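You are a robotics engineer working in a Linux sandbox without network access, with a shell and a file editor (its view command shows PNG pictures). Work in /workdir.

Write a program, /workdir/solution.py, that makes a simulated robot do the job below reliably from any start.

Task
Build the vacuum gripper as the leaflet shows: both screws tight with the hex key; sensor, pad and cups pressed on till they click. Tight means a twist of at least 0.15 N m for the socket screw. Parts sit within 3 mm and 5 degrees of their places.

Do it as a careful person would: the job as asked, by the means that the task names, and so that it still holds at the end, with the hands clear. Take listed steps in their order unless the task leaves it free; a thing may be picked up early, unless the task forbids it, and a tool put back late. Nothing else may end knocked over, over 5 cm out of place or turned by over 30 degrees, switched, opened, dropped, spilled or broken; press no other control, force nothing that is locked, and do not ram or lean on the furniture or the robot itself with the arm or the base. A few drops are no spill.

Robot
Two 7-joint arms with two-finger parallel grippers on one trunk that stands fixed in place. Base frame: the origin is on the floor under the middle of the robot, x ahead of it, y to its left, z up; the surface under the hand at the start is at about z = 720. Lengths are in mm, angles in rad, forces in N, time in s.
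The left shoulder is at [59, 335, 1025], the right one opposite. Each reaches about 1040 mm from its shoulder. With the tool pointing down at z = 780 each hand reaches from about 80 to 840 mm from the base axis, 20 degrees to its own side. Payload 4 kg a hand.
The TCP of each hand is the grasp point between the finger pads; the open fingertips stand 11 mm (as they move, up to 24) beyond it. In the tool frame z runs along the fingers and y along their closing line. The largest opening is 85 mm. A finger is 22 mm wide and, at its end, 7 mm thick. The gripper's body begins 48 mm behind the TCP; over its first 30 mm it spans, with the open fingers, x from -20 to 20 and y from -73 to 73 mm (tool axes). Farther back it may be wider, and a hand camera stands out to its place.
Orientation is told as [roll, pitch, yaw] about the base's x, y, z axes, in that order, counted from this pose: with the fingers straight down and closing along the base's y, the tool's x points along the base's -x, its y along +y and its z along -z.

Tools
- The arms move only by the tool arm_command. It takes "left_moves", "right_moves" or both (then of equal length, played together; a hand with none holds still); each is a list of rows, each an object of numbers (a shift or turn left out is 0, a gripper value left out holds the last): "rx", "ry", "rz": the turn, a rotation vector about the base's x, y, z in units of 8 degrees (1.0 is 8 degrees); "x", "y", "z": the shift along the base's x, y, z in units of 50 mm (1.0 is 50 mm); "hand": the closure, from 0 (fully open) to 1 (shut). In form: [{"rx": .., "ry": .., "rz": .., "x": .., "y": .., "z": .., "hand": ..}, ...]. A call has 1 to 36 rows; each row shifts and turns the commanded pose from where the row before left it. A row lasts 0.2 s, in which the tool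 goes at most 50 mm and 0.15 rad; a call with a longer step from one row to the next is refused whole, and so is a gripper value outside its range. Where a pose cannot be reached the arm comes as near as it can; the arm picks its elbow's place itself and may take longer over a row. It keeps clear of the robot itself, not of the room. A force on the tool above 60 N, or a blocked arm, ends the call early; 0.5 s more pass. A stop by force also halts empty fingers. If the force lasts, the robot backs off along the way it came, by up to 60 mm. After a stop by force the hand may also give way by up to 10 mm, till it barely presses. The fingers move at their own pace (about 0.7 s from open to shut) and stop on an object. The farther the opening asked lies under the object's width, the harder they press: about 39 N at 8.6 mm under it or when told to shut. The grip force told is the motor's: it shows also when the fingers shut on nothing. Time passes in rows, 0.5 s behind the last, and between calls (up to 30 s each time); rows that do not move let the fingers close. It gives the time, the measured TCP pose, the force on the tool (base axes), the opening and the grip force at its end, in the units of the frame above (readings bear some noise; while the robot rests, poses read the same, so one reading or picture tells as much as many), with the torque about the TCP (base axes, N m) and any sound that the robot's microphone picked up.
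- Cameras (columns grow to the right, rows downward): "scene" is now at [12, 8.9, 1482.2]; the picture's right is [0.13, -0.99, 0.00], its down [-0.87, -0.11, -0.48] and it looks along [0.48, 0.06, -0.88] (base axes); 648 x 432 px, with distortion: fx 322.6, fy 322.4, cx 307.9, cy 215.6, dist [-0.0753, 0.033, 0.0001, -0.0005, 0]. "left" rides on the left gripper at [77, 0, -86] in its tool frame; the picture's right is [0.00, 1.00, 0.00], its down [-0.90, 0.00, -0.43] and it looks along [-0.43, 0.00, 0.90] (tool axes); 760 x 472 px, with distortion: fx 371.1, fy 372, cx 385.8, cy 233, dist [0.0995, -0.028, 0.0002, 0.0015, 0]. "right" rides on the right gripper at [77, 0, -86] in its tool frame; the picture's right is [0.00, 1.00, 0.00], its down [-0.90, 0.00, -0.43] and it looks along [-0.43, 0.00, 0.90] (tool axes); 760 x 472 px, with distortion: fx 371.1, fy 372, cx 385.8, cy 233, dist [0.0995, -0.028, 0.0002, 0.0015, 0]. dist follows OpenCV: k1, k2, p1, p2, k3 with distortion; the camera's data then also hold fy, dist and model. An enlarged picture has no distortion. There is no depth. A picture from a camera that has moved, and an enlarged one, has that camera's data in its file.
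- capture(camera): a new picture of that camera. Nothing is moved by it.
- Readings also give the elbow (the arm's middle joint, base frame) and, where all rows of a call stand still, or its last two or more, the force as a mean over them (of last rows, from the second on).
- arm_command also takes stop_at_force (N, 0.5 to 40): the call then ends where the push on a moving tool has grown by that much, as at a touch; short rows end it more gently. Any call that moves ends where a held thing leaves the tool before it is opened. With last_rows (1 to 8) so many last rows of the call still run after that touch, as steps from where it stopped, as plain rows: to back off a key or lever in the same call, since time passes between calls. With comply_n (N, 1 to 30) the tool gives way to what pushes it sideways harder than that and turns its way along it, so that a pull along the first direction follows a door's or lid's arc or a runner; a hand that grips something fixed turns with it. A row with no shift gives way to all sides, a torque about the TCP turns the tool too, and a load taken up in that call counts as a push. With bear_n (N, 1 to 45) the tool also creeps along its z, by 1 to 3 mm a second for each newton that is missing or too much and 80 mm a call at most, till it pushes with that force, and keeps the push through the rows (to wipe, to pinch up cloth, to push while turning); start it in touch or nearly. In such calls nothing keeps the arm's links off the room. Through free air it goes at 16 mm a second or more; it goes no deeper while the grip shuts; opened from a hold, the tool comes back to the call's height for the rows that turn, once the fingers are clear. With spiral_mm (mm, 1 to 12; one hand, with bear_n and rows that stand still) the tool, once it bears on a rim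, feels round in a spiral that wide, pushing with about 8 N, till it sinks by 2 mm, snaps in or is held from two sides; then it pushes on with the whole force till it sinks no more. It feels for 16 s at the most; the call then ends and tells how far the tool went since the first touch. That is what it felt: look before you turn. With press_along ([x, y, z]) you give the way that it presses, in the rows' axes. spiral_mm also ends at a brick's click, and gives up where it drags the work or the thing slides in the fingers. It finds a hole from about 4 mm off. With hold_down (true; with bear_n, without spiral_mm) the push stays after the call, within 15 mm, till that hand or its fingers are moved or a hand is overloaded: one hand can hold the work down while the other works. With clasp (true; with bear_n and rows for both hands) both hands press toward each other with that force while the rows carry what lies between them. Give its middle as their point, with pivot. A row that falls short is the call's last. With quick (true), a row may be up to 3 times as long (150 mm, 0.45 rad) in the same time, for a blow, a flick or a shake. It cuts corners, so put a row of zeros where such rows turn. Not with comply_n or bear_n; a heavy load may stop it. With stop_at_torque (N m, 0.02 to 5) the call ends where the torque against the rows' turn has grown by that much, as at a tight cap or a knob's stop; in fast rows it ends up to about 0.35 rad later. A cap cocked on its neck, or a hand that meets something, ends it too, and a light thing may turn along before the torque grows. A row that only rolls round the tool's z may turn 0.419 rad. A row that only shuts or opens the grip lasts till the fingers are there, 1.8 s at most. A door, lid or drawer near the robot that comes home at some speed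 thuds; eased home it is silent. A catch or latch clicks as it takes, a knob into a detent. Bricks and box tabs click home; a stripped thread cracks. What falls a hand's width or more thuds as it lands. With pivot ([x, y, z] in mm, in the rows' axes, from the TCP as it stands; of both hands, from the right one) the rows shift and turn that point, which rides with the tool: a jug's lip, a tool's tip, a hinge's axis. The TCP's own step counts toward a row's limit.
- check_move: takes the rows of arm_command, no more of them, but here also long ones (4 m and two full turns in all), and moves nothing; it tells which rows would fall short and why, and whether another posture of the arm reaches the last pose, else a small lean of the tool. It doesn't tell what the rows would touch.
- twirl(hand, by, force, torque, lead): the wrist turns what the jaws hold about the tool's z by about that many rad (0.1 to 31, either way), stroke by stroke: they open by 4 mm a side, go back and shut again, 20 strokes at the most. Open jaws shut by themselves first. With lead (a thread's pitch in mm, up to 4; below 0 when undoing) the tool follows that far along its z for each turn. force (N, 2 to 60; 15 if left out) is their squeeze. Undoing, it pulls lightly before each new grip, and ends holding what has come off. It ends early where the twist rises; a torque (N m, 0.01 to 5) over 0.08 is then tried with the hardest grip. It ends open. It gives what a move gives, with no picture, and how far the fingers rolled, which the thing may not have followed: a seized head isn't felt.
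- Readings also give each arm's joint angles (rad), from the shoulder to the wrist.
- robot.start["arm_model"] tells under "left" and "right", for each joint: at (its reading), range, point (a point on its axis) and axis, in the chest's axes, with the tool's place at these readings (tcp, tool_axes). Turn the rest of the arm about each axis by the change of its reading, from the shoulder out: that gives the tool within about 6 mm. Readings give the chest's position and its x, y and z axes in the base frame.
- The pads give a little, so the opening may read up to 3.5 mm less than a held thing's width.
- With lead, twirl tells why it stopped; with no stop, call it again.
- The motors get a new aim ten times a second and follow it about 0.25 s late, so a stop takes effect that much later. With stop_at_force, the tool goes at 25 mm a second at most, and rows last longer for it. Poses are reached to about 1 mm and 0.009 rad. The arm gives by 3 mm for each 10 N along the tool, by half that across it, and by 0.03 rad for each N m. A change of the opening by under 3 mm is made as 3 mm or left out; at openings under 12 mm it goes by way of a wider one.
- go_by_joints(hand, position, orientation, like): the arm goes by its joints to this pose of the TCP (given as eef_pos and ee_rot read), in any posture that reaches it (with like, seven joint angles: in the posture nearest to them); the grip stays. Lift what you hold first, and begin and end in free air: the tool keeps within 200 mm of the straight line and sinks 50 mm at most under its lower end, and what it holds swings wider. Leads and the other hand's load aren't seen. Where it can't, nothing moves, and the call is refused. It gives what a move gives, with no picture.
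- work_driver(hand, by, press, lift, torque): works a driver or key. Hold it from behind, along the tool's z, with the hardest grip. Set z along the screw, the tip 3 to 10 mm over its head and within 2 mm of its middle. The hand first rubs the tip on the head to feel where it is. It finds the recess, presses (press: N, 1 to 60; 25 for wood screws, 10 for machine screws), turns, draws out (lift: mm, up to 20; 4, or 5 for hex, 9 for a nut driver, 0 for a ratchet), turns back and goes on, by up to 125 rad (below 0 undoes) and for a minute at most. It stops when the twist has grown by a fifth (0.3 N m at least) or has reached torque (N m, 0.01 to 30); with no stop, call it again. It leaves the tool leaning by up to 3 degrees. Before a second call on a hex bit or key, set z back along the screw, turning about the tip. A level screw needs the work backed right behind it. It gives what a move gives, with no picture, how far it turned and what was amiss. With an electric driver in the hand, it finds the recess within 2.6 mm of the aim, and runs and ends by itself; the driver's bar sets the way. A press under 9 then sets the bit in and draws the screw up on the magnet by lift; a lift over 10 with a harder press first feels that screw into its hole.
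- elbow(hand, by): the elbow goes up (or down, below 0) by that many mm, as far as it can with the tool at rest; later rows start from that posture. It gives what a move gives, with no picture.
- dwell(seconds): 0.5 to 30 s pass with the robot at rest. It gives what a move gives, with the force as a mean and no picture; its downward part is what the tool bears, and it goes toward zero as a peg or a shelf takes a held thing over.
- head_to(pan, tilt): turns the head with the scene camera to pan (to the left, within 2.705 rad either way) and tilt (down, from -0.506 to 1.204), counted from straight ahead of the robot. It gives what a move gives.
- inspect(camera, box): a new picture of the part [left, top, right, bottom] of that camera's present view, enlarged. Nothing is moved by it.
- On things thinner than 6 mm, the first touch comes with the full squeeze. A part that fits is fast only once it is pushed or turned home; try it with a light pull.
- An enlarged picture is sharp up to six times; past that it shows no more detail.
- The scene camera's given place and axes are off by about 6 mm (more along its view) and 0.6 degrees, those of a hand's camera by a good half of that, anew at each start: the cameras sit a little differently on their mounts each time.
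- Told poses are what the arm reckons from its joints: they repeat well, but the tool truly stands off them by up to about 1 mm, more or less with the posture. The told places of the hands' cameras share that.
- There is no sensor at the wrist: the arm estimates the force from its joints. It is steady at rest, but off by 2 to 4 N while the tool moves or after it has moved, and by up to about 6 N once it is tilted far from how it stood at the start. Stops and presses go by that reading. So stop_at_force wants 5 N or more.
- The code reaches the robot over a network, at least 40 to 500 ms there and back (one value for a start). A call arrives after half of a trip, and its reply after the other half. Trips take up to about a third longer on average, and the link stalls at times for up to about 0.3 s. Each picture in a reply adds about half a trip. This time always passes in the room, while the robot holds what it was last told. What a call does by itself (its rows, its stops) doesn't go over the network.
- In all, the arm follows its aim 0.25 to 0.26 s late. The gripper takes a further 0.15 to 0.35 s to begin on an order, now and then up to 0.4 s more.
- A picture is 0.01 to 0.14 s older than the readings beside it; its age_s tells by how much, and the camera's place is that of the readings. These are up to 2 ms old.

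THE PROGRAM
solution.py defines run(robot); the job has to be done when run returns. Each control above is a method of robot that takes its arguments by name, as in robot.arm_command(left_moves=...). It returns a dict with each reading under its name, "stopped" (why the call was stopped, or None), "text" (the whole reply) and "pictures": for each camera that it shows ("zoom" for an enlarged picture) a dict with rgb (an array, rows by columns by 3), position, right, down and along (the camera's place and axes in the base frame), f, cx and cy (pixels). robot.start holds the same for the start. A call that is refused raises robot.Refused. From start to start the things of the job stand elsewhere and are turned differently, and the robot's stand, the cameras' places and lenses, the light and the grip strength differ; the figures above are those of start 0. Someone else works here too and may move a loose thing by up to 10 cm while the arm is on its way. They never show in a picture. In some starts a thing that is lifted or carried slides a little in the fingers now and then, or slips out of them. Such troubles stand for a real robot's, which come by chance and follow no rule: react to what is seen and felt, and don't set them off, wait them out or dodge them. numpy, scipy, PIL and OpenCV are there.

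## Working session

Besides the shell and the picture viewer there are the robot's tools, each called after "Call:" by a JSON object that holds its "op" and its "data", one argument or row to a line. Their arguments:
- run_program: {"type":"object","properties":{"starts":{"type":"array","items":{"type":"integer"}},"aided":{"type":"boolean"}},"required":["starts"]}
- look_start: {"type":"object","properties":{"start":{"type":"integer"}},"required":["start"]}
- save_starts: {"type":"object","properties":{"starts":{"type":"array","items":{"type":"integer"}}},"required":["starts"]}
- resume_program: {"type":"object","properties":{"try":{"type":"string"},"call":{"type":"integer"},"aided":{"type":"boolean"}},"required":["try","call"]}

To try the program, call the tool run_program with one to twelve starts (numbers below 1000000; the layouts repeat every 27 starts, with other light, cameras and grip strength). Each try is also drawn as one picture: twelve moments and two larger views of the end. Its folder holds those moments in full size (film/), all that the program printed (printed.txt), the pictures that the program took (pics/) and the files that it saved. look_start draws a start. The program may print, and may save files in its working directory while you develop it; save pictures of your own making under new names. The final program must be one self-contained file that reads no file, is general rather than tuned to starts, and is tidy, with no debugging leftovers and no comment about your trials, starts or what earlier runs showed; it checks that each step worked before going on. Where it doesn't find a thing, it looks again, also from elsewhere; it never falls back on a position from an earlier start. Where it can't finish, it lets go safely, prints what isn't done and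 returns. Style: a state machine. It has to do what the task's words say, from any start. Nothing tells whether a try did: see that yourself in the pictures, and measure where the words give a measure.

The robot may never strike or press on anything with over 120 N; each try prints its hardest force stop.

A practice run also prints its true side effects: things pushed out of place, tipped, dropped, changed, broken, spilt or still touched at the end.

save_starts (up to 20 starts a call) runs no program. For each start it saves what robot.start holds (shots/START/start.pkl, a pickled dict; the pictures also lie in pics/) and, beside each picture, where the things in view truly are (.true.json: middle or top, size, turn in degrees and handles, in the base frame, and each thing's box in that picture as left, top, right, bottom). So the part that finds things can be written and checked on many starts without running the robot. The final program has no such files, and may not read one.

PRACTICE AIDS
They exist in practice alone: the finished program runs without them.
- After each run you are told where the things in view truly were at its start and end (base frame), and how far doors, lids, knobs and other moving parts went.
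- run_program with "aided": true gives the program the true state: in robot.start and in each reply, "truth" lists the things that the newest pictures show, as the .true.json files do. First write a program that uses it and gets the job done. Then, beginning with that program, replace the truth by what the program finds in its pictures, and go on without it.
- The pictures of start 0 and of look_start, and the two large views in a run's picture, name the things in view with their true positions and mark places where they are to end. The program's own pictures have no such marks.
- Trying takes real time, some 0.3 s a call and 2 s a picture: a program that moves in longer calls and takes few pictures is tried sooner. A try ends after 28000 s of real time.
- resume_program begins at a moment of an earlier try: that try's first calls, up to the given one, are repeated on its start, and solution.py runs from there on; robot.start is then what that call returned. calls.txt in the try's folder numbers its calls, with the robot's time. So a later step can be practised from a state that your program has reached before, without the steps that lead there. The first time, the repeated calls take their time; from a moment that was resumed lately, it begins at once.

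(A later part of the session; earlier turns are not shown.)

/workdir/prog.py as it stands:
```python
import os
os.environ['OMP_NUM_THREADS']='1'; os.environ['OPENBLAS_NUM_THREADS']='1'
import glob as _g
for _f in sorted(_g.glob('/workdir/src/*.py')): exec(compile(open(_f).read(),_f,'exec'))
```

```bash
cd /workdir && cat src/i_plan.py src/j_seats.py
```

```text
# ---------------------------------------------------------------------------------------------
# Planning grips. A thing gets to its seat in one carry or, if it has to be turned over or to
# change hands, in several, between which it rests on the table.
# ---------------------------------------------------------------------------------------------

STANDOFF = 45.0
DARINGS = (0.0, 0.4, 1.0)
CARRY_COST = 3.0


def pitched(pitches, spins=(0.0,)):
    """Tool orientations that close across a thing's z."""
    return [turn(UP * spin) @ turn([0, pitch, 0]) @ DOWNWARD for spin in spins for pitch in pitches]


class Hold:
    """A pair of faces to hold a thing by, width apart, from z0 to z1 and reach to each side of its axis.

    tools are the tool orientations for it. squeeze is how far the jaws are told to close past the width,
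    give is how far they may really get, least is the least length of the faces that the pads must cover.
    All of this is told in frame, a pose in the thing's own frame.
    """

    def __init__(self, width, z0, z1, tools, squeeze=9.0, reach=0.0, least=3.5, give=4.6, cost=0.0, frame=Pose()):
        self.width, self.z0, self.z1, self.tools, self.frame = width, z0, z1, tools, frame
        self.squeeze, self.reach, self.least, self.give, self.cost = squeeze, reach, least, give, cost

    def grips(self, shape):
        """Each way to lay the finger pads on the faces, as (tool pose in the thing's frame, cost, hold)."""
        tip, middle = fingertip(self.width), UP * (self.z0 + self.z1) / 2
        levels = np.linspace(self.z0, self.z1, 21)[:, None] * UP
        shifts = (0,) if shape is PLATE else (0, -4.5, 4.5, -8, 8)
        for R in self.tools:
            face = levels + np.linspace(-self.reach, self.reach, 9)[:, None, None] * np.cross(R[:, 1], UP)
            for bite, shift in itertools.product((0.5, 2, 3.5, 6, 10), shifts):
                tool = Pose(middle + R @ (shift, 0, bite - tip), R)
                x, _, z = tool.local(face).transpose(2, 0, 1)
                covered = ((abs(x) < 10) & (z < tip - 0.7)).any(0).mean() * (self.z1 - self.z0)
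                tool = self.frame @ tool
                if covered >= self.least and hand_body(int(self.width) + 3).gap(tool.local(shape.skin)) > 0.3:
                    short = max(1 - covered / min(self.z1 - self.z0, 12), 0)
                    yield tool, self.cost + 5 * short ** 2 + (shift / 12) ** 2 + (max(5 - bite, 0) / 6) ** 2, self


def end_to_end(shape, radius, **more):
    """The hold by the two end faces of a round thing."""
    return Hold(shape.height, -radius, radius, pitched([0.0], (0, np.pi)), reach=radius, cost=2,
                frame=Pose(shape.middle, turn([np.pi / 2, 0, 0])), **more)


ALL_ROUND = pitched(np.radians(np.arange(-171, 181, 9)))
NEAR_UPRIGHT = np.radians([-24, -16, -8, 0, 8, 16, 24])
ACROSS_KEY = pitched(np.radians(np.arange(-135, 136, 9)), (np.pi / 2, -np.pi / 2))
KEY_FROM_BEHIND = Hold(16, 86, 106, pitched([0.0], (0, np.pi)), 16, 35)

HOLDS = {
    "gasket": [Hold(76, 0, 4, pitched(NEAR_UPRIGHT, (0, np.pi)), 3.5, 31, 1.5),
               Hold(62, 0, 4, pitched(NEAR_UPRIGHT, (np.pi / 2, -np.pi / 2)), 3.5, 38, 1.5)],
    "plate": [Hold(18, 8, 18, pitched(NEAR_UPRIGHT, np.arange(24) * np.pi / 12))],
    "key": [KEY_FROM_BEHIND, Hold(70, 86, 106, ACROSS_KEY, 9, 6, cost=3),
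            Hold(6.4, 44, 76, ACROSS_KEY, 6.4, least=10, cost=4)],
    "screw": [Hold(13, 22, 30, ALL_ROUND)],
    "sensor": [Hold(16, 12, 34, ALL_ROUND, least=5)],
    "pad": [Hold(52, 18, 27, ALL_ROUND), Hold(22, 0, 11, ALL_ROUND)],
    "spring": [Hold(14, 0, 16, ALL_ROUND, least=6)],
    "collar": [Hold(18, 0, 10, ALL_ROUND)],
    "cup": [Hold(20, 10, 18.7, ALL_ROUND, 8.5, give=7)]}

HOLDS_IN_NEED = {
    "screw": [end_to_end(SCREW, 4), Hold(8, 3, 20, ALL_ROUND, 8, least=6, cost=2)],
    "sensor": [end_to_end(SENSOR, 5), Hold(12, 1, 11, ALL_ROUND, least=5, cost=2)],
    "spring": [end_to_end(SPRING, 7, give=7)],
    "collar": [end_to_end(COLLAR, 9)],
    "cup": [end_to_end(CUP, 7, squeeze=8.5, give=7)]}

RESTING_TILTS = {"screw": (1.42, 1.75), "sensor": (1.57,), "pad": (0, 0.87, 1.35), "spring": (0, 1.57),
                 "collar": (0, 1.57), "cup": (0, 1.4, 1.75), "plate": (0,), "gasket": (0,), "key": (1.57,)}


class Grips:
    """Grips as arrays: tool poses in the thing's frame (p, R), their costs and their holds."""

    def __init__(self, grips):
        tools, costs, self.holds = zip(*grips)
        self.p, self.R = np.array([t.p for t in tools]), np.array([t.R for t in tools])
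        self.cost = np.array(costs)
        self.attitudes, first, self.attitude = np.unique(self.R, return_index=True, return_inverse=True, axis=0)
        self.attitude, self.attitude_p = self.attitude.ravel(), self.p[first]
        self.hull = np.array([Pose(p, R)(hand_hull(int(hold.width))) for p, R, hold in zip(self.p, self.R, self.holds)])


@lru_cache(None)
def hand_hull(width):
    """The corners of the hand that come lowest, however it leans."""
    solids = hand_solids(width)
    return np.vstack([solids[i].corners() for i in (0, 1, 4, 7, 8, 10)])


@lru_cache(None)
def grips_of(name, in_need):
    holds = HOLDS[name] + HOLDS_IN_NEED.get(name, []) * in_need
    return Grips([grip for hold in holds for grip in hold.grips(KINDS[name].shape)])


def steps(way, step):
    """Points along a way that is given as shifts from its start, with the length gone at each."""
    corners = np.array([np.zeros(3), *way])
    lengths = np.r_[0, np.cumsum(np.linalg.norm(np.diff(corners, axis=0), axis=1))]
    gone = np.arange(step, lengths[-1] + step, step)
    return zip(np.stack([np.interp(gone, lengths, c) for c in corners.T], 1), gone)


def ways_out(points, obstacles):
    """Ways to lift a thing's points clear, as lists of shifts: straight up if that is free, else sideways first."""
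    start = min(obstacles.gap(points), 0.5)

    def free(way):
        return all(obstacles.gap(points + shift, 3) > min(start - 0.8 + 0.12 * gone, 1.8)
                   for shift, gone in steps(way, 2.5))

    if free([UP * STANDOFF]):
        return [[UP * STANDOFF]]
    for far in (5, 12, 22, 36):
        ways = [[UP * lift, UP * lift + far * side, UP * STANDOFF + far * side]
                for lift in (4, 8, 1.5) for side in RING[::3]]
        ways = [way for way in ways if free(way)]
        if ways:
            return ways[:6]
    return []


class Stop:
    """A pose at which one arm may take a thing up or let it go, with the cost of each grip there.

    The costs begin as lower bounds; resolve makes that of one grip true by testing for collisions.
    """

    def __init__(self, arm, kind, grips, pose, ways, room, extra=0.0):
        self.arm, self.grips, self.ways, self.room = arm, grips, ways, room
        level = turn(UP * np.arctan2(pose.axis[1], pose.axis[0])) @ turn([0, pose.tilt, 0])
        spins = level @ turn(np.arange(24)[:, None] * UP * np.pi / 12)
        self.poses = [Pose(pose.p, R) for R in spins] if kind.round else [pose]
        frames = np.array([pose.R for pose in self.poses])
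        R = frames[None] @ grips.attitudes[:, None]
        p = pose.p + np.einsum("sij,gj->gsi", frames, grips.attitude_p)
        lean = angle(R[..., 2], -UP)
        strain = ((arm.strain(p, R) + arm.strain(p + 40 * UP, R)) / 2
                  + lean ** 2 + (np.maximum(lean - 0.85, 0) / 0.17) ** 2)
        lowest = pose.p[2] + (grips.hull @ frames[:, 2].T).min(1)
        self.costs = np.where(lowest > TABLE + room.floor_gap, strain[grips.attitude] + extra, np.inf)
        self.least = self.costs.min(1)
        self.way_of = {}

    def tool(self, grip, spin):
        return self.poses[spin] @ Pose(self.grips.p[grip], self.grips.R[grip])

    def resolve(self, grip):
        """Tells by how much the grip's cost has risen."""
        before = self.least[grip]
        while True:
            spin = self.costs[grip].argmin()
            if (grip, spin) in self.way_of or np.isinf(self.costs[grip, spin]):
                self.least[grip] = self.costs[grip, spin]
                return self.least[grip] - before if np.isfinite(before) else 0.0
            width = self.grips.holds[grip].width
            cost, self.way_of[grip, spin] = self.room.cost(self.tool(grip, spin), width, self.ways)
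            self.costs[grip, spin] += cost

    def visit(self, grip):
        spin = self.costs[grip].argmin()
        hold = self.grips.holds[grip]
        return Visit(self.arm, self.poses[spin], self.tool(grip, spin), hold, hold.width + self.room.play,
                     self.way_of[grip, spin])


Visit = namedtuple("Visit", "arm pose tool hold opening way")


class Room:
    """The room that one arm has for handling one thing; daring lets it go closer to what is in the way."""

    def __init__(self, bench, arm, *but, daring=0.0):
        self.floors = Obstacles(bench.floors())
        self.hurdles = Obstacles(bench.hurdles(*but) + [arm.parked_other()])
        self.floor_gap, self.least_gap, self.play = 1.2 - 0.8 * daring, 1.0 - 1.8 * daring, 9.0 - 5 * daring
        self.arm = arm

    def cost(self, tool, width, ways):
        """The cost of the hand's coming and going at this tool pose, and the way for it with the thing."""
        shut = clearance(self.hurdles, tool, width, 3)
        if (shut < self.least_gap
                or min(clearance(self.floors, tool, w, 3) for w in (width, width + self.play)) < self.floor_gap):
            return np.inf, None
        gap = shut + 4
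        for back in (0, 10, 25, STANDOFF):
            gap = min(gap, clearance(self.hurdles, tool + -back * tool.axis, width + self.play, 7))
            if gap < self.least_gap:
                return np.inf, None
        for way in ways:
            if all(clearance(self.hurdles, tool + shift, width, 3) >= self.least_gap for shift, _ in steps(way, 15)):
                return ((7 - gap) / 3.5) ** 2 + self.arm.reluctance(tool), way
        return np.inf, None


def cheapest(starts, rests, ends):
    """The cheapest chain of at most three carries from a start to an end, or one that is nearly as cheap.

    starts and ends are lists of stops; each rest is a list with one stop for each arm.
    Gives the chain's cost and its first carry, as the visits to take the thing and to leave it.
    """
    stops = [stop for rest in rests for stop in rest]
    grips, found = starts[0].grips, (np.inf, None, None)
    for rounds in itertools.count():
        if rounds == 60:
            for stop, grip in itertools.product(starts, range(len(grips.cost))):
                stop.resolve(grip)
        leaving, chains = starts, [[(0.0, [])] * len(starts)]
        best = (np.inf, None)
        for _ in range(3 if rests else 1):
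            arrivals = carries(leaving, chains[-1], ends + stops, grips)
            best = min([best, *arrivals[:len(ends)]], key=lambda a: a[0])
            either = iter(arrivals[len(ends):])
            at_rests = [min([next(either) for _ in rest], key=lambda a: a[0]) for rest in rests]
            leaving = stops
            chains.append([chain for chain, rest in zip(at_rests, rests) for _ in rest])
        cost, chain = best
        if cost + min(0.1 + 0.02 * rounds, 1.0) >= found[0]:
            return found
        cost += sum(stop.resolve(grip) for stop, grip in {(stop, grip) for *pair, grip in chain for stop in pair})
        if cost < found[0]:
            first, second, grip = chain[0]
            found = cost, first.visit(grip), second.visit(grip)


def carries(sources, chains, targets, grips):
    """For each target, the cheapest of the chains to the sources with one more carry added, as (cost, chain)."""
    found = {}
    for arm in {stop.arm for stop in targets}:
        own = [i for i, stop in enumerate(sources) if stop.arm is arm]
        if own:
            costs = np.array([sources[i].least + chains[i][0] for i in own])
            found[arm] = costs.min(0) + grips.cost + CARRY_COST, np.array(own)[costs.argmin(0)]
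    arrivals = []
    for target in targets:
        costs, source = found.get(target.arm, (np.inf, None))
        costs = costs + target.least
        grip = costs.argmin()
        if np.isinf(costs[grip]):
            arrivals.append((np.inf, None))
        else:
            arrivals.append((costs[grip], chains[source[grip]][1] + [(sources[source[grip]], target, grip)]))
    return arrivals


def resting_poses(bench, thing):
    """Poses in which the thing may be laid on free spots of the table."""
    shape, poses = thing.kind.shape, []
    for place in (bench.bare_spot(thing, side, shape.radius + 70) for side in (-1, 1)):
        for tilt in RESTING_TILTS[thing.kind.name]:
            for R in yaws(np.pi / 6, first=turn([tilt, 0, 0])) if tilt or not thing.kind.round else UPRIGHT:
                pose = Pose(place - R @ shape.middle, R)
                poses.append(pose + UP * (TABLE + 0.2 - pose(shape.skin)[:, 2].min()))
    return poses


def plan(bench, arms, thing, goals, ignored=(), daring=0.0):
    """The cost of bringing the thing to one of the goals, and the first carry for it.

    goals are pairs of a pose and an extra cost; with none, the thing is only to be laid aside.
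    """
    kind, grips = thing.kind, grips_of(thing.kind.name, daring > 0)
    rooms = {arm: Room(bench, arm, thing, *ignored, daring=daring) for arm in arms}
    ways = ways_out(bench.bare_skin(kind.shape, thing.pose), bench.obstacles(thing, *ignored))
    if daring and not ways:
        ways = [[UP * STANDOFF]]

    def stops(pose, ways, extra=0.0):
        return [Stop(arm, kind, grips, pose, ways, rooms[arm], extra) for arm in arms]

    starts = stops(thing.pose, ways)
    ends = [stop for pose, extra in goals for stop in stops(pose, [[UP * STANDOFF]], extra)]
    direct = cheapest(starts, [], ends) if ends else (np.inf,)
    if direct[0] < 2 * CARRY_COST + 1.5:
        return direct
    rests = [stops(pose, [[UP * STANDOFF]], 0.3 * pose.tilt * (not goals)) for pose in resting_poses(bench, thing)]
    return cheapest(starts, rests, ends) if ends else cheapest(starts, [], sum(rests, []))


def plan_push(bench, arms, thing):
    """How shut fingertips can best push the thing into the open: an arm, its first pose and the shift, or None."""
    obstacles = bench.obstacles(thing)
    hurdles = Obstacles(bench.hurdles(thing) + bench.fixed(BASES) * bool(bench.floor_under(thing.middle) == TABLE))
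    skin, column = thing.pose(thing.kind.shape.skin), thing.middle + np.arange(0, 70, 7)[:, None] * UP
    least = min(obstacles.gap(skin + UP), 0.5) - 0.8
    options = []
    for way in RING[::3]:
        shifts = list(itertools.takewhile(lambda shift: obstacles.gap(skin + UP + shift) > least,
                                          np.arange(4, 61, 4)[:, None] * way))
        gains = [(hurdles.gap(column + shift, 30) - hurdles.gap(column, 30)) / 2 + shift @ way / 20 for shift in shifts]
        for tool in pushing_poses(skin, way) if len(shifts) > 2 else ():
            for arm in arms:
                cost = arm.strain(tool.p, tool.R) + arm.reluctance(tool)
                options.append((cost - max(gains), cost, arm, tool, shifts, gains))
    best = (1.5, None)
    for bound, cost, arm, tool, shifts, gains in sorted(options, key=lambda option: option[0]):
        if bound > best[0] - 0.5:
            break
        if all(clearance(obstacles, tool + -back * tool.axis, 0, 3) > 1.2 for back in (0, 10, 25, STANDOFF)):
            free = list(itertools.takewhile(lambda shift: clearance(obstacles, tool + shift, 0, 3) > 1.2, shifts))
            for shift, gain in zip(free[2:], gains[2:]):
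                best = min(best, (cost - gain, (arm, tool, shift)), key=lambda b: b[0])
    return best[1]


def pushing_poses(skin, way):
    """Tool poses that have the shut fingertips just behind these points, for a push along the way."""
    low, high = skin[:, 2].min(), skin[:, 2].max()
    leans = [np.zeros(3)] + [lean * side for lean in (0.3, 0.6, 0.9) for side in RING[::4]]
    for lean, yaw, z in itertools.product(leans, np.arange(8) * np.pi / 4, (low + 2.5, max(low + 4, high - 4))):
        R = tool_turn(lean, yaw)
        tips = hand_skin(0)[0] @ R.T
        tips = tips[tips[:, 2] < tips[:, 2].min() + high - z]
        p = skin.mean(0) - tips.mean(0)
        behind = (skin @ way).min() - 3 - ((p + tips) @ way).max()
        yield Pose(p + way * behind + UP * (z - p[2] - tips[:, 2].min()), R)


def best_visit(bench, arm, thing, grips, goals, daring=0.0):
    """The best visit of this arm to one of the goals with one of these grips, or None."""
    room = Room(bench, arm, thing, daring=daring)
    stops = [Stop(arm, thing.kind, Grips(grips), pose, [[UP * STANDOFF]], room, extra) for pose, extra in goals]
    while True:
        stop = min(stops, key=lambda stop: stop.least.min())
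        grip = stop.least.argmin()
        if np.isinf(stop.least[grip]):
            return None
        if stop.resolve(grip) == 0:
            return stop.visit(grip)


# ---------------------------------------------------------------------------------------------
# The seats, in the order of the leaflet
# ---------------------------------------------------------------------------------------------

PLATE_LEVEL = 49.2
SCREW_TRAVEL = 6.8
SCREW_PITCH = 1.25


class Seat:
    """Where a thing belongs, in the frame of the mounted plate.

    entry is how far above its seat the thing first meets its pin or hole; drops are the heights
    at which it may be let go, the best first; click tells that it has to be pressed home.
    """

    def __init__(self, kind, place, entry, drops, click=False):
        self.kind, self.place, self.entry, self.drops, self.click = KINDS[kind], place, entry, drops, click
        self.name = f"{kind} at ({place[0]:.0f}, {place[1]:.0f})" if any(place[:2]) else kind
        self.reversible = kind in ("spring", "collar")

    def pose(self, plate):
        return plate @ Pose(self.place)

    def goals(self, plate):
        """The poses in which the thing may be let go, with their extra costs. The key may be set right later."""
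        ways = [(Pose(), 0.0)] + [(Pose(2 * self.kind.shape.middle, turn([np.pi, 0, 0])), 0.0)] * self.reversible
        if self.kind.shape is KEY:
            ways += [(Pose(R=turn(UP * i * np.pi / 8)), 2.0 if i == 8 else 5.0) for i in range(1, 16)]
        return [((self.pose(plate) + UP * drop) @ way, (drop - self.drops[0]) / 4 + extra)
                for drop in self.drops for way, extra in ways]

    def has(self, pose, plate):
        """Whether a thing at this pose sits in the seat or, if it has to click, is ready to be pressed home."""
        middle = self.kind.shape.middle
        x, y, z = self.pose(plate).local(pose(middle)) - middle
        tilt = min(pose.tilt, np.pi - pose.tilt) if self.reversible else pose.tilt
        twist = 0.0 if self.kind.round else abs(wrap(pose.yaw - plate.yaw))
        return np.hypot(x, y) < 2.2 and -2.5 < z < (self.entry - 2 if self.click else 2.8) and max(tilt, twist) < 0.1


GASKET_SEAT = Seat("gasket", (0, 0, 45 - PLATE_LEVEL), 12, (4.5, 6.5))
PLATE_SEAT = Seat("plate", (0, 0, 0), 7.8, (0.5,))
SCREW_SEATS = [Seat("screw", (x, y, -7.2), 15.2, (1.5, 5, 8)) for x, y in SCREW_HOLES]
LATER_SEATS = ([Seat("sensor", (*SENSOR_HOLE, -4), 12, (1.5, 5), True), Seat("pad", (0, 0, 20), 8, (1,), True)]
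               + [Seat("spring", (x, y, 7.6), 33.4, (4, 10, 16)) for x, y in STEMS]
               + [Seat("collar", (x, y, 23.8), 17.2, (2, 7)) for x, y in STEMS]
               + [Seat("cup", (x, y, 34.3), 6.7, (1,), True) for x, y in STEMS])
KEY_SEAT = Seat("key", KEY_HOME.p - UP * PLATE_LEVEL, 33, (3, 12))
SEATS = [GASKET_SEAT, PLATE_SEAT, *SCREW_SEATS, *LATER_SEATS]
```

```bash
cd /workdir && cat dev.py; cat stress.py; cat wrapper.py; cat sub.py
```

```text
"""Dev harness: tracing, pictures, checkpoints."""
import os,sys,time,pickle,glob,traceback,io
import prog as P
import numpy as np, cv2
cv2.setNumThreads(1)
np.set_printoptions(precision=1,suppress=True,linewidth=200)
NAMES={'suction cup':'cup','guide collar':'collar','cell sensor':'sensor','flange gasket':'gasket','lifting pad':'pad','socket screw':'screw','stem spring':'spring','gripper plate':'plate'}
class S: n=0; t=0.; depth=0; log=None; truth=None; job=None; rb=None; stop=None
def log(*a):
    S.log.write(f'{S.n:4d} {S.t:6.1f} '+'  '*S.depth+' '.join(fmt(x) for x in a)+'\n'); S.log.flush()
def fmt(x):
    if isinstance(x,str): return x
    if isinstance(x,P.Pose):
        return f'<{x.p[0]:.1f} {x.p[1]:.1f} {x.p[2]:.1f} t{np.degrees(x.tilt):.0f}@{np.degrees(np.arctan2(x.axis[1],x.axis[0])):.0f} y{np.degrees(x.yaw):.0f}>'
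    if isinstance(x,P.Thing): return x.kind.name+str(x.middle)
    if isinstance(x,(P.Kind,P.Seat,P.Arm)): return x.name
    if isinstance(x,P.Hand): return x.arm.name[0].upper()
    if isinstance(x,P.Visit): return f'({x.arm.name} at {fmt(x.pose)} tool {fmt(x.tool)} w{x.hold.width} way{len(x.way)})'
    if isinstance(x,(float,np.floating)): return f'{x:.2f}'
    if isinstance(x,np.ndarray): return str(x) if x.size<8 else f'arr{len(x)}'
    if isinstance(x,(list,tuple)): return '['+' '.join(fmt(y) for y in x)+']' if len(x)<5 else f'list{len(x)}'
    if isinstance(x,P.View): return f'v{getattr(x,"n","")}'
    if isinstance(x,(P.Job,P.Bench)): return ''
    if callable(x): return x.__name__
    return str(x)[:40]
def trace(owner,name,enter=True,after=None):
    f=getattr(owner,name)
    def g(*a,**k):
        head=name+' '+' '.join(fmt(x) for x in a)+''.join(f' {n}={fmt(v)}' for n,v in k.items())
        if enter: log(head)
        S.depth+=1; t0=time.process_time()
        try: r=f(*a,**k)
        except BaseException as e:
            S.depth-=1; log('!!',name,type(e).__name__,str(e)); raise
        S.depth-=1
        x=after(r,*a,**k) if after else ''
        if not enter: log(head,'->',r,x or '',f'cpu{time.process_time()-t0:.1f}' if time.process_time()-t0>1 else '')
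        elif r is not None or x: log('=',name,r,x or '')
        return r
    g.__name__=name; setattr(owner,name,g)
def image(view,up=1): return cv2.resize(np.clip(255*(np.maximum(view.tone[...,::-1]**2-4,0)/330)**0.7,0,255).astype(np.uint8),None,fx=up,fy=up,interpolation=cv2.INTER_CUBIC)
def overlay(tag,views,shape,pose,text=''):
    ims=[]
    for v in views[:3]:
        up=760/v.size[0]; im=image(v,up)
        if pose is not None:
            for u in P.Shot(v,pose.p,shape.radius).edges(shape,pose)[1]:
                u=(u+0.5)*up-0.5; cv2.circle(im,(int(u[0]*16),int(u[1]*16)),16,(0,255,255),-1,cv2.LINE_AA,4)
        ims.append(im)
    im=np.hstack(ims); cv2.putText(im,f'{S.n} {tag} {text}',(5,28),0,0.9,(0,255,0),2)
    cv2.imwrite(f'o{S.n:04d}_{tag}.jpg',im,[1,80])
def near_truth(kind,middle):
    T=[t for t in S.truth or [] if NAMES.get(t['name'])==kind.name]
    if not T: return ''
    t=min(T,key=lambda t:np.linalg.norm(middle-t['centre'])); return f"err{middle-t['centre']} tilt{t['tilt']}"
class Robot:
    def __init__(s,robot): s._r=robot; s.start=robot.start; s.Refused=robot.Refused
    def __getattr__(s,name):
        f=getattr(s._r,name)
        def g(**k):
            S.n+=1
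            r=f(**k); S.t=r.get('time_s',S.t)
            if r.get('truth'): S.truth=r['truth']
            extra=[l for l in r['text'].split('\n') if l.startswith(('heard','stopped','turned'))]
            if name=='inspect':
                S.last=r['pictures']['zoom']
                if os.path.exists('/workdir/KEEP'):
                    p=dict(S.last); p.pop('rgb'); a=[h.arm for h in S.job.hands if h.arm.name==k['camera']]; p['tool']=[(x.pose.p,x.pose.R,x.opening) for x in a]; p['camera']=k['camera']; pickle.dump(p,open(f'p{S.n:04d}.pkl','wb'))
            elif name not in('arm_command','dwell') or extra or 'spiral_mm' in k:
                h=k.get('hand') or ('left' if 'left_moves' in k else 'right')
                log('   .',name,{a:b for a,b in k.items() if 'moves' not in a}.__repr__(),'|'.join(extra)[:230],np.array(r[h+'_eef_pos']),'F',np.array(r[h+'_wrist_force']))
                if name=='work_driver' or 'spiral_mm' in k: log('   .',[l for l in r['text'].split('\n') if not l.startswith(('left_','right_','chest','head','time'))].__repr__())
            return r
        return g
def constants():
    C={('kind',n):k for n,k in P.KINDS.items()}; C.update({('seat',i):s for i,s in enumerate(P.SEATS+[P.KEY_SEAT])})
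    C.update({('hold',n,i):h for n,H in P.HOLDS.items() for i,h in enumerate(H)}); C.update({('need',n,i):h for n,H in P.HOLDS_IN_NEED.items() for i,h in enumerate(H)}); C[('robot',)]=S.rb; return C
def save(job,path):
    ids={id(v):k for k,v in constants().items() if v is not None}
    class Pk(pickle.Pickler):
        def persistent_id(s,o): return ids.get(id(o))
    for h in job.hands: h.arm.reply={k:v for k,v in h.arm.reply.items() if k!='pictures'}
    Pk(open(path,'wb')).dump((S.n,S.t,job))
class OldVisit:
    def __new__(c,*a): return P.Visit(*a) if len(a)==6 else P.Visit(*a[:4],a[3].width+9,a[4])
def restore(path):
    C=constants()
    class U(pickle.Unpickler):
        def persistent_load(s,i): return C[i]
        def find_class(s,m,n):
            return OldVisit if n=='Visit' else super().find_class(m,n)
    return U(open(path,'rb')).load()
def upgrade(job):
    job.__dict__.setdefault('hand',job.right); job.__dict__.setdefault('headway',0); job.__dict__.setdefault('presses',0); job.__dict__.setdefault('rounds',0)
    for h in job.hands: h.__dict__.setdefault('visit',None); h.__dict__.pop('hold',None)
    for h in job.hands: h.arm.__dict__.setdefault('tried',[])
    for t in job.bench.things if job.bench else []: t.__dict__.setdefault('sunk',0.); t.__dict__.setdefault('misses',0); t.__dict__.setdefault('drives',0)
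    return job
def install():
    J,H,A=P.Job,P.Hand,P.Arm
    choose=J.choose
    def chk(job):
        save(job,f'ck{S.n:04d}.pkl')
        if S.stop and S.stop(job): return None
        return choose(job)
    J.choose=chk
    for n in 'find_bench calibrate survey choose look_again pick lay_down insert check fasten fetch_key tighten inspect recover finish search make_sure unblock push'.split():
        if hasattr(J,n): trace(J,n)
    trace(J,'will_be_shut_in',False)
    for n in 'pick hover lay_down insert press drive push put_aside'.split(): trace(H,n)
    trace(J,'return_key'); trace(H,'still_holds',False,lambda r,h:f'op{h.arm.opening} gf{h.arm.read("grip_force")}')
    trace(H,'measure_key',False,lambda r,h:fmt(h.grip))
    fit=P.fit
    def ft(shape,pose,shots,*a,**k):
        r=fit(shape,pose,shots,*a,**k)
        if shape is P.KEY_TIP: log('tip',r[1],S.job.right.arm.pose.local(r[0].p)); overlay('tip',[shots[0].view],shape,r[0],f'{r[1]:.2f}')
        return r
    P.fit=ft
    trace(H,'lower',False)
    trace(H,'calibrate',False,lambda r,h,*a:fmt(h.stand)+str(h.camera.error))
    trace(H,'locate',False,lambda r,h,kind,*a:near_truth(kind,r(kind.shape.middle)) if r else '')
    trace(H,'measure_grip',False,lambda r,h:fmt(h.grip)+' '+fmt(h.held)+' op'+fmt(h.arm.opening)+' '+near_truth(h.held.kind,h.held.middle))
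    trace(H,'measure_work',False,lambda r,h:fmt(h.plate))
    trace(H,'pressing_pose',False); trace(H,'measure_screw',False,lambda r,h,s:fmt(h.grip))
    trace(H,'let_go',False,lambda r,h:'')
    trace(A,'feel',False,lambda r,a,g,*x,**k:f'at{a.pose.p} F{a.force} op{a.opening}')
    trace(A,'settle',False,lambda r,a,g,*x,**k:f'off{a.pose.p-g.p}')
    trace(A,'set_width',False,lambda r,a,w:f'op{a.opening} gf{a.read("grip_force")} F{a.force}')
    trace(A,'go',False,lambda r,a,*x,**k:f'q{np.array(a.read("joint angles"))}')
    trace(P,'plan',False); trace(P,'plan_push',False)
    shoot=P.Camera.shoot
    def sh(c,*a,**k):
        v=shoot(c,*a,**k); v.n=S.n; S.view=v; return v
    P.Camera.shoot=sh
    refit=H.refit
    def rf(h,thing,pose,slack,frame=np.eye(3),views=None,**k):
        r=refit(h,thing,pose,slack,frame,views,**k); m=thing.kind.shape.middle
        log('refit',thing.kind,r[1],'moved',r[0](m)-pose(m),f'turned{np.degrees(P.Rotation.from_matrix(r[0].R@pose.R.T).magnitude()):.1f}',near_truth(thing.kind,r[0](m)))
        overlay(thing.kind.name,views or [S.view],thing.kind.shape,r[0],f'{r[1]:.2f}'); return r
    H.refit=rf
    rec=P.recognise
    def rc(kind,views,place,*a,**k):
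        r=rec(kind,views,place,*a,**k)
        if not k.get('quick'):
            log('recognise',kind,views,place,'->',*r); overlay('find_'+kind.name,views,kind.shape,r[0],f'{r[1]:.2f}')
        return r
    P.recognise=rc
    trace(P,'sightings',False,lambda r,*a:''.join(f'\n{S.n} {S.t:.0f} seen {k.name}: '+' '.join(f'{v:.2f}{p[:2].round()}' for v,p in s) for k,s in r.items()))
    scan=J.scan
    def sc(*a,**k):
        ims=[]
        for v in scan(*a,**k):
            ims.append(cv2.resize(image(v),(380,236),interpolation=cv2.INTER_AREA)); yield v
        log('scan',len(ims),'views')
        ims+=[ims[0]*0]*(-len(ims)%4) if ims else []
        if ims: cv2.imwrite(f'o{S.n:04d}_scan.jpg',np.vstack([np.hstack(ims[i:i+4]) for i in range(0,len(ims),4)]),[1,85])
    J.scan=sc
    def pr(*a):
        print(f'[{S.n} {S.t:.0f}s]',*a); log('PRINT',*a)
    P.print=pr
def run(robot,stop=None,resume=None):
    S.log=open('log.txt','w'); S.rb=Robot(robot); S.stop=stop; S.truth=robot.start.get('truth'); install(); t0=time.time()
    try:
        if robot.start['time_s']>0:
            for f in sorted(glob.glob('/workdir/runs/*/ck*.pkl'),reverse=True):
                try: n,t,job=restore(f)
                except Exception: continue
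                if abs(t-robot.start['time_s'])<0.6 and all(np.linalg.norm(np.array(robot.start[h.arm.name+'_eef_pos'])-h.arm.pose.p)<3 for h in job.hands): break
            else: raise SystemExit('no checkpoint')
            S.n=n; log('resumed',f)
            for h in job.hands: h.arm.reply=robot.start
            upgrade(job)
            job.find_bench=job.choose
            if resume: resume(job)
        else: job=P.Job(S.rb)
        S.job=job; job.run()
    except Exception:
        log(traceback.format_exc()); print(traceback.format_exc()[-900:])
    print(f'calls {S.n} sim {S.t:.0f} real {time.time()-t0:.0f} cpu {time.process_time():.0f} MB {__import__("resource").getrusage(0).ru_maxrss//1024}')
"""Dev experiment: forced drops during carries."""
import random, dev, prog as P, numpy as np
def run(robot,budget,seed=0,stop=None,resume=None,span=(0.35,1.0)):
    rng=random.Random(seed+int(sum(robot.start['left_eef_pos'])*10)); used={}; lines=[]
    play,travel=P.Arm.play,P.Hand.travel; armed=[None]
    def tr(h,goal,width=None):
        job=dev.S.job; armed[0]=None
        if h.held:
            key=(h.held.kind.name,id(job.seat) if h.held.kind.name!='key' else 0)
            near=np.linalg.norm((goal.p-job.bench.stand.p)[:2])<120
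            if near and used.get(key,0)<budget.get(key[0],0): armed[0]=(h,key)
        try: return travel(h,goal,width)
        finally: armed[0]=None
    def pl(a,rows,**o):
        if armed[0] and armed[0][0].arm is a and 2<=len(rows)<=34 and not o:
            h,key=armed[0]; armed[0]=None; used[key]=used.get(key,0)+1
            k=max(1,round(len(rows)*rng.uniform(*span))); w=h.hold.width
            a.call('arm_command',**{a.name+'_moves':rows[:k]})
            a.set_width(w+5); a.rest(); dev.log('DROP',key[0],a.pose,f'row {k}/{len(rows)}')
            a.set_width(w-h.hold.squeeze)
            raise P.Slipped('forced drop of '+key[0])
        return play(a,rows,**o)
    P.Arm.play,P.Hand.travel=pl,tr
    install=dev.install
    def ins():
        install()
        def pr(*a): dev.log('PRINT',*a); lines.append(f'[{dev.S.n}] '+' '.join(map(str,a))[:110])
        P.print=pr
    dev.install=ins
    dev.run(robot,stop,resume)
    print('drops',sum(used.values()),'troubles',len(lines)-1-sum(used.values()),*lines[-1:])
import sys
sys.path.insert(0,'/workdir')
import dev
def run(robot): dev.run(robot)
def sub(f,a,b):
    f='/workdir/src/'+f if '/' not in f else f
    s=open(f).read(); assert s.count(a)==1,(f,a,s.count(a)); open(f,'w').write(s.replace(a,b))
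def cut(f,a,b,new):
    """replace from marker a up to (not including) marker b"""
    f='/workdir/src/'+f if '/' not in f else f
    s=open(f).read(); assert s.count(a)==1,(f,a,s.count(a)); i=s.index(a); j=s.index(b,i+1) if b else len(s)
    open(f,'w').write(s[:i]+new+s[j:])
```

```bash
cd /workdir && for k in 3 6 21 24; do echo "== $k"; grep -n -E "locate|recognise|seen |PRINT|DROP| scan " runs/028_start$k/log.txt | tail -26 | sed -E 's/ +/ /g' | cut -c1-190; done
```

```text
== 3
2272:2010 4207.7 recognise collar [v2007 v2010] [759.2 74.1 732. ] -> None 0.00
2273:2010 4207.7 locate L collar [759.2 74.1 732. ] -> None 
2277:2017 4220.6 recognise collar [v2014 v2017] [ 592.8 -125.5 806. ] -> <595.5 -139.8 793.1 t23@122 y2> 0.00
2278:2017 4220.6 locate R collar [ 592.8 -125.5 806. ] -> None 
2324:2044 4261.8 recognise collar [v2041 v2044] [ 544.9 -130.7 798.3] -> <548.7 -133.3 785.3 t19@106 y0> 0.00
2325:2044 4261.8 locate R collar [ 544.9 -130.7 798.3] collar[ 544.9 -130.7 798.3] -> None 
2331:2056 4277.6 scan 4 views
2333:2056 4278 seen collar: 
2338:2065 4287.9 scan 3 views
2340:2065 4288 seen collar: 0.05[ 599. -135.] 
2380:2163 4422.0 scan 32 views
2382:2163 4422 seen collar: 0.24[764. 72.] cpu5.3
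2418:2251 4549.1 scan 29 views
2420:2251 4549 seen collar: 0.67[760. 67.] 0.18[ 592. -125.] 0.11[ 591. -137.] cpu5.9
2423:2257 4559.8 recognise collar [v2254 v2257] [759.9 67.5 731.7] -> <764.8 67.9 725.3 t26@143 y1> 0.01
2424:2257 4559.8 locate R collar [759.9 67.5 731.7] -> None 
2427:2263 4567.8 recognise collar [v2260 v2263] [ 592.4 -125.3 806. ] -> <592.8 -131.2 791.7 t12@-39 y1> 0.04
2428:2263 4567.8 locate R collar [ 592.4 -125.3 806. ] -> None 
2465:2352 4696.5 scan 29 views
2467:2352 4696 seen collar: 0.56[762. 70.] 0.03[ 595. -137.] cpu4.6
2470:2358 4706.0 recognise collar [v2355 v2358] [761.6 70. 734.5] -> None 0.00
2471:2358 4706.0 locate L collar [761.6 70. 734.5] -> None 
2507:2446 4831.6 scan 29 views
2509:2446 4832 seen collar: 0.13[757. 71.] 0.12[ 596. -125.] cpu4.7
2514:2446 4831.6 PRINT no collar is found
2519:2447 4834.8 PRINT Not done: collar at (-50, -50), cup at (50, 50), cup at (50, -50), cup at (-50, 50), cup at (-50, -50)
== 6
2118:1576 3106.3 scan 3 views
2120:1576 3106 seen cup: 
2201:1644 3198.6 recognise cup [v1641 v1644] [ 594. -179.5 812.7] -> None 0.00
2202:1644 3198.6 locate R cup [ 594. -179.5 812.7] cup[ 594. -179.5 812.7] -> None cpu1.5
2208:1656 3213.4 scan 4 views
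2210:1656 3213 seen cup: 
2217:1671 3236.4 scan 5 views
2219:1671 3236 seen cup: 0.00[780. -81.] cpu1.5
2252:1750 3347.8 scan 26 views
2254:1750 3348 seen cup: 0.48[787. -84.] cpu5.0
2258:1757 3360.0 recognise cup [v1754 v1757] [787. -84.1 735.5] -> <785.5 -74.2 716.3 t4@-63 y0> 0.02
2259:1757 3360.0 locate R cup [787. -84.1 735.5] -> None cpu1.5
2295:1845 3489.3 scan 29 views
2297:1845 3489 seen cup: 0.49[779. -76.] cpu5.6
2301:1852 3503.4 recognise cup [v1849 v1852] [779. -76.4 736.1] -> <785.3 -75.6 717.8 t2@-56 y0> 0.08
2302:1852 3503.4 locate R cup [779. -76.4 736.1] -> None cpu1.7
2337:1937 3620.6 scan 28 views
2339:1937 3621 seen cup: 0.52[782. -72.] cpu6.5
2343:1944 3634.3 recognise cup [v1941 v1944] [781.6 -72.1 736.1] -> <784.9 -75.9 720.0 t0@-141 y-0> 0.08
2344:1944 3634.3 locate R cup [781.6 -72.1 736.1] -> None cpu1.8
2379:2029 3751.9 scan 28 views
2381:2029 3752 seen cup: 0.44[776. -70.] cpu6.6
2384:2035 3762.0 recognise cup [v2032 v2035] [776.1 -69.5 731. ] -> None 0.00
2385:2035 3762.0 locate L cup [776.1 -69.5 731. ] -> None cpu1.8
2390:2035 3762.0 PRINT no cup is found
2395:2036 3767.8 PRINT Not done: cup at (-50, -50)
== 21
2478:1877 3437.3 scan 3 views
2480:1877 3437 seen cup: 0.00[ 765. -113.] cpu1.2
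2487:1892 3456.4 scan 5 views
2489:1892 3456 seen cup: 0.00[ 766. -112.] cpu2.4
2523:1974 3555.1 scan 27 views
2525:1974 3555 seen cup: 0.57[ 761. -113.] 0.00[ 770. -124.] cpu6.0
2529:1981 3567.2 recognise cup [v1978 v1981] [ 761. -113.4 746.9] -> None 0.00
2530:1981 3567.2 locate R cup [ 761. -113.4 746.9] -> None cpu1.4
2564:2063 3667.8 scan 27 views
2566:2063 3668 seen cup: 0.57[ 760. -130.] 0.06[ 764. -119.] cpu5.7
2570:2070 3679.0 recognise cup [v2067 v2070] [ 760.3 -130.2 742.3] -> None 0.00
2571:2070 3679.0 locate R cup [ 760.3 -130.2 742.3] -> None cpu1.5
2610:2165 3789.3 scan 31 views
2612:2165 3789 seen cup: 0.79[ 759. -133.] 0.55[ 761. -120.] 0.47[755. -81.] cpu5.7
2616:2172 3800.6 recognise cup [v2169 v2172] [ 759.2 -133. 745.4] -> <764.1 -125.2 740.5 t18@-138 y-1> 0.18
2617:2172 3800.6 locate R cup [ 759.2 -133. 745.4] -> None cpu1.2
2620:2178 3808.1 recognise cup [v2175 v2178] [ 761. -119.8 743.8] -> None 0.00
2621:2178 3808.1 locate R cup [ 761. -119.8 743.8] -> None cpu1.5
2624:2184 3816.2 recognise cup [v2181 v2184] [755.2 -80.8 738.4] -> <763.4 -85.2 741.6 t59@-112 y-10> 0.04
2625:2184 3816.2 locate R cup [755.2 -80.8 738.4] -> None cpu1.4
2666:2283 3944.3 scan 32 views
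2668:2283 3944 seen cup: 0.53[ 758. -113.] cpu6.5
2672:2290 3956.0 recognise cup [v2287 v2290] [ 757.7 -112.8 743.1] -> None 0.00
2673:2290 3956.0 locate R cup [ 757.7 -112.8 743.1] -> None cpu1.6
2678:2290 3956.0 PRINT no cup is found
2683:2291 3960.1 PRINT Not done: cup at (-50, -50)
== 24
935:1068 1861.0 recognise screw [v1065 v1068] [662.1 -59.9 734.9] -> <651.8 -72.7 723.3 t67@44 y-28> 0.55
937:1071 1867.9 recognise screw [v1065 v1068 v1071] [662.1 -59.9 734.9] -> <651.0 -73.0 723.4 t81@36 y-43> 0.28
938:1071 1867.9 locate L screw [662.1 -59.9 734.9] -> None cpu7.1
942:1078 1883.2 recognise screw [v1075 v1078] [ 582.5 -414.3 776.7] -> <577.3 -431.8 765.2 t80@91 y1> 0.16
943:1078 1883.2 locate R screw [ 582.5 -414.3 776.7] -> None cpu3.0
946:1084 1891.1 recognise screw [v1081 v1084] [ 565.5 -422.7 761.4] -> <557.9 -420.2 746.8 t70@-3 y25> 0.25
948:1087 1900.0 recognise screw [v1081 v1084 v1087] [ 565.5 -422.7 761.4] -> <574.4 -396.7 755.3 t81@-90 y-0> 0.15
949:1087 1900.0 locate R screw [ 565.5 -422.7 761.4] -> None cpu7.5
952:1093 1911.4 recognise screw [v1090 v1093] [ 584.3 -389.7 776.7] -> <586.8 -393.3 779.2 t143@-146 y-114> 0.15
953:1093 1911.4 locate R screw [ 584.3 -389.7 776.7] -> None cpu2.7
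992:1188 2077.3 scan 31 views
994:1188 2077 seen screw: 0.63[662. -66.] 0.51[ 572. -421.] 0.42[616. -24.] 0.42[ 599. -392.] 0.39[ 575. -405.] 0.38[ 585. -399.] 0.35[556. -17.] 0.33[ 584. -423.] 0.31[565. -1.] 0.30[566. 3
997:1194 2085.7 recognise screw [v1191 v1194] [661.7 -65.6 728.6] -> <651.4 -73.3 722.9 t80@37 y-41> 0.31
999:1197 2092.6 recognise screw [v1191 v1194 v1197] [661.7 -65.6 728.6] -> <651.3 -73.2 723.1 t82@38 y-41> 0.31
1000:1197 2092.6 locate L screw [661.7 -65.6 728.6] -> None cpu6.6
1004:1204 2109.3 recognise screw [v1201 v1204] [ 572.5 -420.9 741. ] -> <588.3 -428.3 729.5 t61@-179 y-0> 0.31
1006:1207 2118.7 recognise screw [v1201 v1204 v1207] [ 572.5 -420.9 741. ] -> <588.2 -428.2 729.2 t61@-180 y-0> 0.19
1007:1207 2118.7 locate R screw [ 572.5 -420.9 741. ] -> None cpu6.2
1010:1213 2133.4 recognise screw [v1210 v1213] [616.4 -24.2 743.8] -> <602.7 -21.8 742.5 t83@4 y-2> 0.37
1012:1216 2139.9 recognise screw [v1210 v1213 v1216] [616.4 -24.2 743.8] -> <603.7 -12.7 729.8 t83@1 y0> 0.18
1013:1216 2139.9 locate R screw [616.4 -24.2 743.8] -> None cpu6.9
1016:1222 2150.8 recognise screw [v1219 v1222] [ 598.9 -391.6 763.8] -> <599.2 -413.0 769.0 t108@97 y11> 0.26
1018:1225 2158.1 recognise screw [v1219 v1222 v1225] [ 598.9 -391.6 763.8] -> <589.4 -389.0 746.8 t60@-78 y5> 0.13
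1019:1225 2158.1 locate R screw [ 598.9 -391.6 763.8] -> None cpu6.6
1024:1225 2158.1 PRINT no screw is found
1029:1226 2165.1 PRINT Not done: screw at (-21, 0), sensor at (0, -53), pad, spring at (50, 50), spring at (50, -50), spring at (-50, 50), spring at (-50, -50), collar at (50, 50), collar at
```

```bash
cd /workdir && cat src/c_shapes.py | sed -n 1,140p
```

```text
# ---------------------------------------------------------------------------------------------
# The things. Each has its own frame: z is up once it is mounted, and starts at its underside.
# ---------------------------------------------------------------------------------------------

def circle(x, y, z, r, count=None, sunk=0.0):
    """Points and tangents of a level circle; sunk is how far it lies under the face that it is seen through."""
    a = np.linspace(0, 2 * np.pi, count or int(np.clip(4 * r, 14, 48)), endpoint=False)
    c, s, o = np.cos(a), np.sin(a), 0 * a
    return np.stack([x + r * c, y + r * s, z + o, -s, c, o, sunk + o], 1)


def line(a, b, count=10):
    """Points and tangents of a straight edge."""
    a, b = np.array(a, float), np.array(b, float)
    t = (np.arange(count)[:, None] + 0.5) / count
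    return np.hstack([a + t * (b - a), np.tile([*unit(b - a), 0], (count, 1))])


def rectangle(z, hx, hy, count=14):
    corners = [(hx, hy, z), (-hx, hy, z), (-hx, -hy, z), (hx, -hy, z)]
    return np.vstack([line(corners[i - 1], corners[i], count) for i in range(4)])


def silhouette(corners, eye):
    """Points and tangents of the outline of a convex body."""
    R = turn(swing(UP, corners.mean(0) - eye))
    seen = (corners - eye) @ R
    ring = corners[cv2.convexHull(np.float32(seen[:, :2] / seen[:, 2:]), returnPoints=False).ravel()]
    return [line(a, b, int(1 + np.linalg.norm(b - a) / 3)) for a, b in zip(ring, np.roll(ring, 1, 0))]


def bevelled(solid, bevel):
    """The corners of a box with bevelled edges."""
    return np.vstack([Solid(solid.pose, solid.half - bevel * (1 - axis)).corners() for axis in np.eye(3)])


class Shape:
    """A thing's solids, sharp edges, round flanks as (x, y, r0, z0, r1, z1) and the corners of a convex part."""

    def __init__(self, solids, edges, flanks=(), coloured=None, opaque=None, convex=None, middle=0.5):
        self.solids, self.edges, self.flanks, self.convex = solids, np.vstack(edges), flanks, convex
        self.coloured, self.opaque = coloured or solids, Obstacles(opaque or solids)
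        self.height = max(s.corners()[:, 2].max() for s in solids)
        self.middle = UP * self.height * middle
        self.skin = np.vstack([s.skin(max(3.5, s.half.max() / 5)) for s in solids])
        self.core = np.vstack([Solid(s.pose, s.half * 0.8, s.round).skin(max(3.0, s.half.max() / 3))
                               for s in self.coloured])
        self.radius = max(np.linalg.norm(s.corners() - self.middle, axis=1).max() for s in solids)

    def outline(self, eye):
        """Points and tangents of the edges that are seen from the eye (given in the thing's frame)."""
        edges = [self.edges]
        for x, y, r0, z0, r1, z1 in self.flanks:
            cos = (r0 + (r1 - r0) * (eye[2] - z0) / (z1 - z0)) / np.hypot(eye[0] - x, eye[1] - y)
            if abs(cos) < 1:
                for side in (1, -1):
                    out = heading(np.arctan2(eye[1] - y, eye[0] - x) + side * np.arccos(cos))
                    edges.append(line([x, y, z0] + r0 * out, [x, y, z1] + r1 * out, int(min(2 + (z1 - z0) / 2, 10))))
        edges = np.vstack(edges)
        edges = edges[~self.opaque.hide(edges[:, :3] + edges[:, 6:] * UP, eye)]
        return edges if self.convex is None else np.vstack([edges, *silhouette(self.convex, eye)])


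def lathe(profile, rims, coloured=slice(None)):
    """A round thing from its profile and its sharp rims, both as (radius, z) from below."""
    flanks = [(0, 0, *a, *b) for a, b in zip(profile, profile[1:]) if b[1] > a[1]]
    solids = []
    for _, _, r0, z0, r1, z1 in flanks:
        ticks = np.linspace(0, 1, int(np.ceil(abs(r1 - r0) / 1.7)) + 1 + (r0 == r1))
        solids += [post(0, 0, z0 + a * (z1 - z0), z0 + b * (z1 - z0),
                        r0 + (r1 - r0) * (a + b) / 2 - abs(r1 - r0) * (b - a) / 4)
                   for a, b in zip(ticks, ticks[1:])]
    edges = [circle(0, 0, z, r, None, *sunk) for r, z, *sunk in rims]
    return Shape(solids, edges, [f for f in flanks if f[5] - f[3] > 1.5], solids[coloured])


CORNERS = [(1, 1), (1, -1), (-1, 1), (-1, -1)]
STEMS = [(50.0 * a, 50.0 * b) for a, b in CORNERS]
SCREW_HOLES = [(21.0, 0.0), (-21.0, 0.0)]
SENSOR_HOLE = (0.0, -53.0)


def flange_holes(z):
    return [circle(x, y, z, 4.5) for x, y in SCREW_HOLES] + [circle(0, 27, z, 3.5), circle(0, -27, z, 5)]


STAND = Shape(
    [box(0, 0, 0, 8, 50, 60), post(0, 0, 8, 29, 22), box(0, 0, 29, 45, 31, 38),
     post(0, 27, 45, 57, 3), post(0, -27, 45, 57, 4.5)],
    [rectangle(45, 31, 38), circle(0, 27, 57, 2), circle(0, -27, 57, 3.5)]
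    + [circle(x, y, 45, 4.15, 20) for x, y in SCREW_HOLES] + [circle(40.7 * a, 50.6 * b, 9, 3.4) for a, b in CORNERS],
    [(0, 27, 3, 46, 3, 55), (0, -27, 4.5, 46, 4.5, 55)])

BRASSWORK = [post(0, 0, 8, 18, 9), post(0, 0, 18, 28, 5)] + [post(x, y, 7.6, 41, 4) for x, y in STEMS]

PLATE = Shape(
    [box(0, 0, 0, 8, 31, 38), post(*SENSOR_HOLE, 0, 8, 12), *BRASSWORK]
    + [solid for x, y in STEMS for solid in (box(0.72 * x, 0.72 * y, 0, 7.6, 20, 7.5, np.arctan2(y, x)),
                                             post(x, y, 0, 7.6, 11))],
    flange_holes(8) + [circle(*SENSOR_HOLE, 8, 6.2), circle(*SENSOR_HOLE, 8, 12), circle(0, 0, 28, 4),
                       line((31, -20, 8), (31, 20, 8)), line((-31, -20, 8), (-31, 20, 8)),
                       line((-20, 38, 8), (20, 38, 8))]
    + [circle(x, y, z, r, 18) for x, y in STEMS for z, r in ((41, 3), (7.5, 11))],
    [(0, 0, 9, 9, 9, 17), (0, 0, 5, 20, 5, 27)] + [(x, y, 4, 10, 4, 39) for x, y in STEMS], BRASSWORK)

GASKET = Shape([box(0, 0, 0, 4, 31, 38)], flange_holes(4) + [rectangle(4, 31, 38)])

HANDLE = box(0, 0, 86, 106, 35, 8)
KEY = Shape([HANDLE, post(0, 0, 0, 76, 3.3), post(0, 0, 76, 86, 6)], [circle(0, 0, 0, 3.2, 8)],
            [(0, 0, 3.2, 1, 3.2, 35), (0, 0, 3.2, 35, 3.2, 70)], [HANDLE], convex=bevelled(HANDLE, 4), middle=0.75)

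KEY_TIP = lathe([(3.2, 0), (3.2, 10)], [(3.2, 0)])
SCREW = lathe([(3, 0), (4, 1.3), (4, 22), (6.5, 22), (6.5, 30)], [(2.8, 0), (6.5, 22), (6.4, 29.8)])
SENSOR = lathe([(4.5, 0), (6, 1.5), (6, 12), (8, 12), (8, 34)],
               [(4.5, 0), (8, 12), (7.8, 33.7), (5.4, 34.2)], slice(2, 3))
PAD = lathe([(11, 0), (11, 11.5), (24, 18), (26, 18), (26, 27)],
            [(11, 0.3), (26, 18.3), (26, 26.5), (8.9, 27), (7.6, 27)])
COLLAR = lathe([(9, 0), (9, 10)], [(9, 0.4), (9, 9.6), (4.3, 0.8, -0.8), (4.3, 9.2, 0.8)])
CUP = lathe([(7.5, 0), (7.5, 9), (9.8, 11.4), (7.5, 14), (11, 18.7)],
            [(7.5, 0.4), (4.15, 0.8, -0.8), (9.8, 11.4), (11, 18.5), (4.85, 15.2, 3.5)])
SPRING = Shape([post(0, 0, 0, 16, 7)], [circle(0, 0, z, r, 30) for z in (0.4, 15.6) for r in (5.3, 6.8)],
               [(0, 0, 6.8, 1, 6.8, 15)], opaque=[post(0, 0, 0.4, 15.6, 6.8)])

LEAFLET = Shape([box(0, 0, 0, 297, 0.3, 210)],
                [line((0, a, b), (0, c, d), 25) for a, b, c, d in
                 ((-210, 0, 210, 0), (210, 0, 210, 297), (210, 297, -210, 297), (-210, 297, -210, 0))])

PEGS = [(x, y) for x in (-75, -25, 25) for y in (140, 190, 240, 290)] + [(80, 255)]
BASES = [box(0, 215, 0, 6, 110, 100), box(5, -200, 0, 6, 115, 70), box(-20, -375, 0, 6, 23, 75), STAND.solids[0]]
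BOLTS = [post(b.pose.p[0] + i * (b.half[0] - inset), b.pose.p[1] + j * (b.half[1] - inset), 6, b.half[2] * 2 + 1.5, 3.5)
         for b, inset in zip(BASES, (6, 6, 6, 9.3)) for i, j in CORNERS]
FITTINGS = (BOLTS + [post(x, y, 6, 13.5, 3) for x, y in PEGS]
            + [box(x, y, 6, 14, 25, 4) for x in (45, -70) for y in (-185, -215)])
SOCKET = post(80, 175, 6, 20, 13)
RACK = box(-20, -375, 6, 36, 13, 60)
STAND_LABEL = box(-40, 0, 8, 8.1, 6.5, 36)
KEY_HOME = Pose((-20, -420, 3))
PEGS_AND_HOLES = np.array([*STEMS, *SCREW_HOLES, SENSOR_HOLE, (0, 0), (0, 27), (0, -27),
                           *PEGS, SOCKET.pose.p[:2], KEY_HOME.p[:2]])
```

```bash
cd /workdir && python3 - <<'E'
import cv2, numpy as np, glob
rows=[]
for r,n in (('3',2257),('3',2358),('6',1852),('21',2172),('21',2290),('24',1197)):
    f=glob.glob(f'runs/028_start{r}/o{n:04d}_find_*.jpg')[0]
    im=cv2.imread(f)[:, :1520]; im=cv2.resize(im,None,fx=0.55,fy=0.55,interpolation=cv2.INTER_AREA); rows.append(im)
cv2.imwrite('v/a.png',np.vstack([np.hstack(rows[i:i+2]) for i in (0,2,4)]))
E
```

```text
(no output)
```

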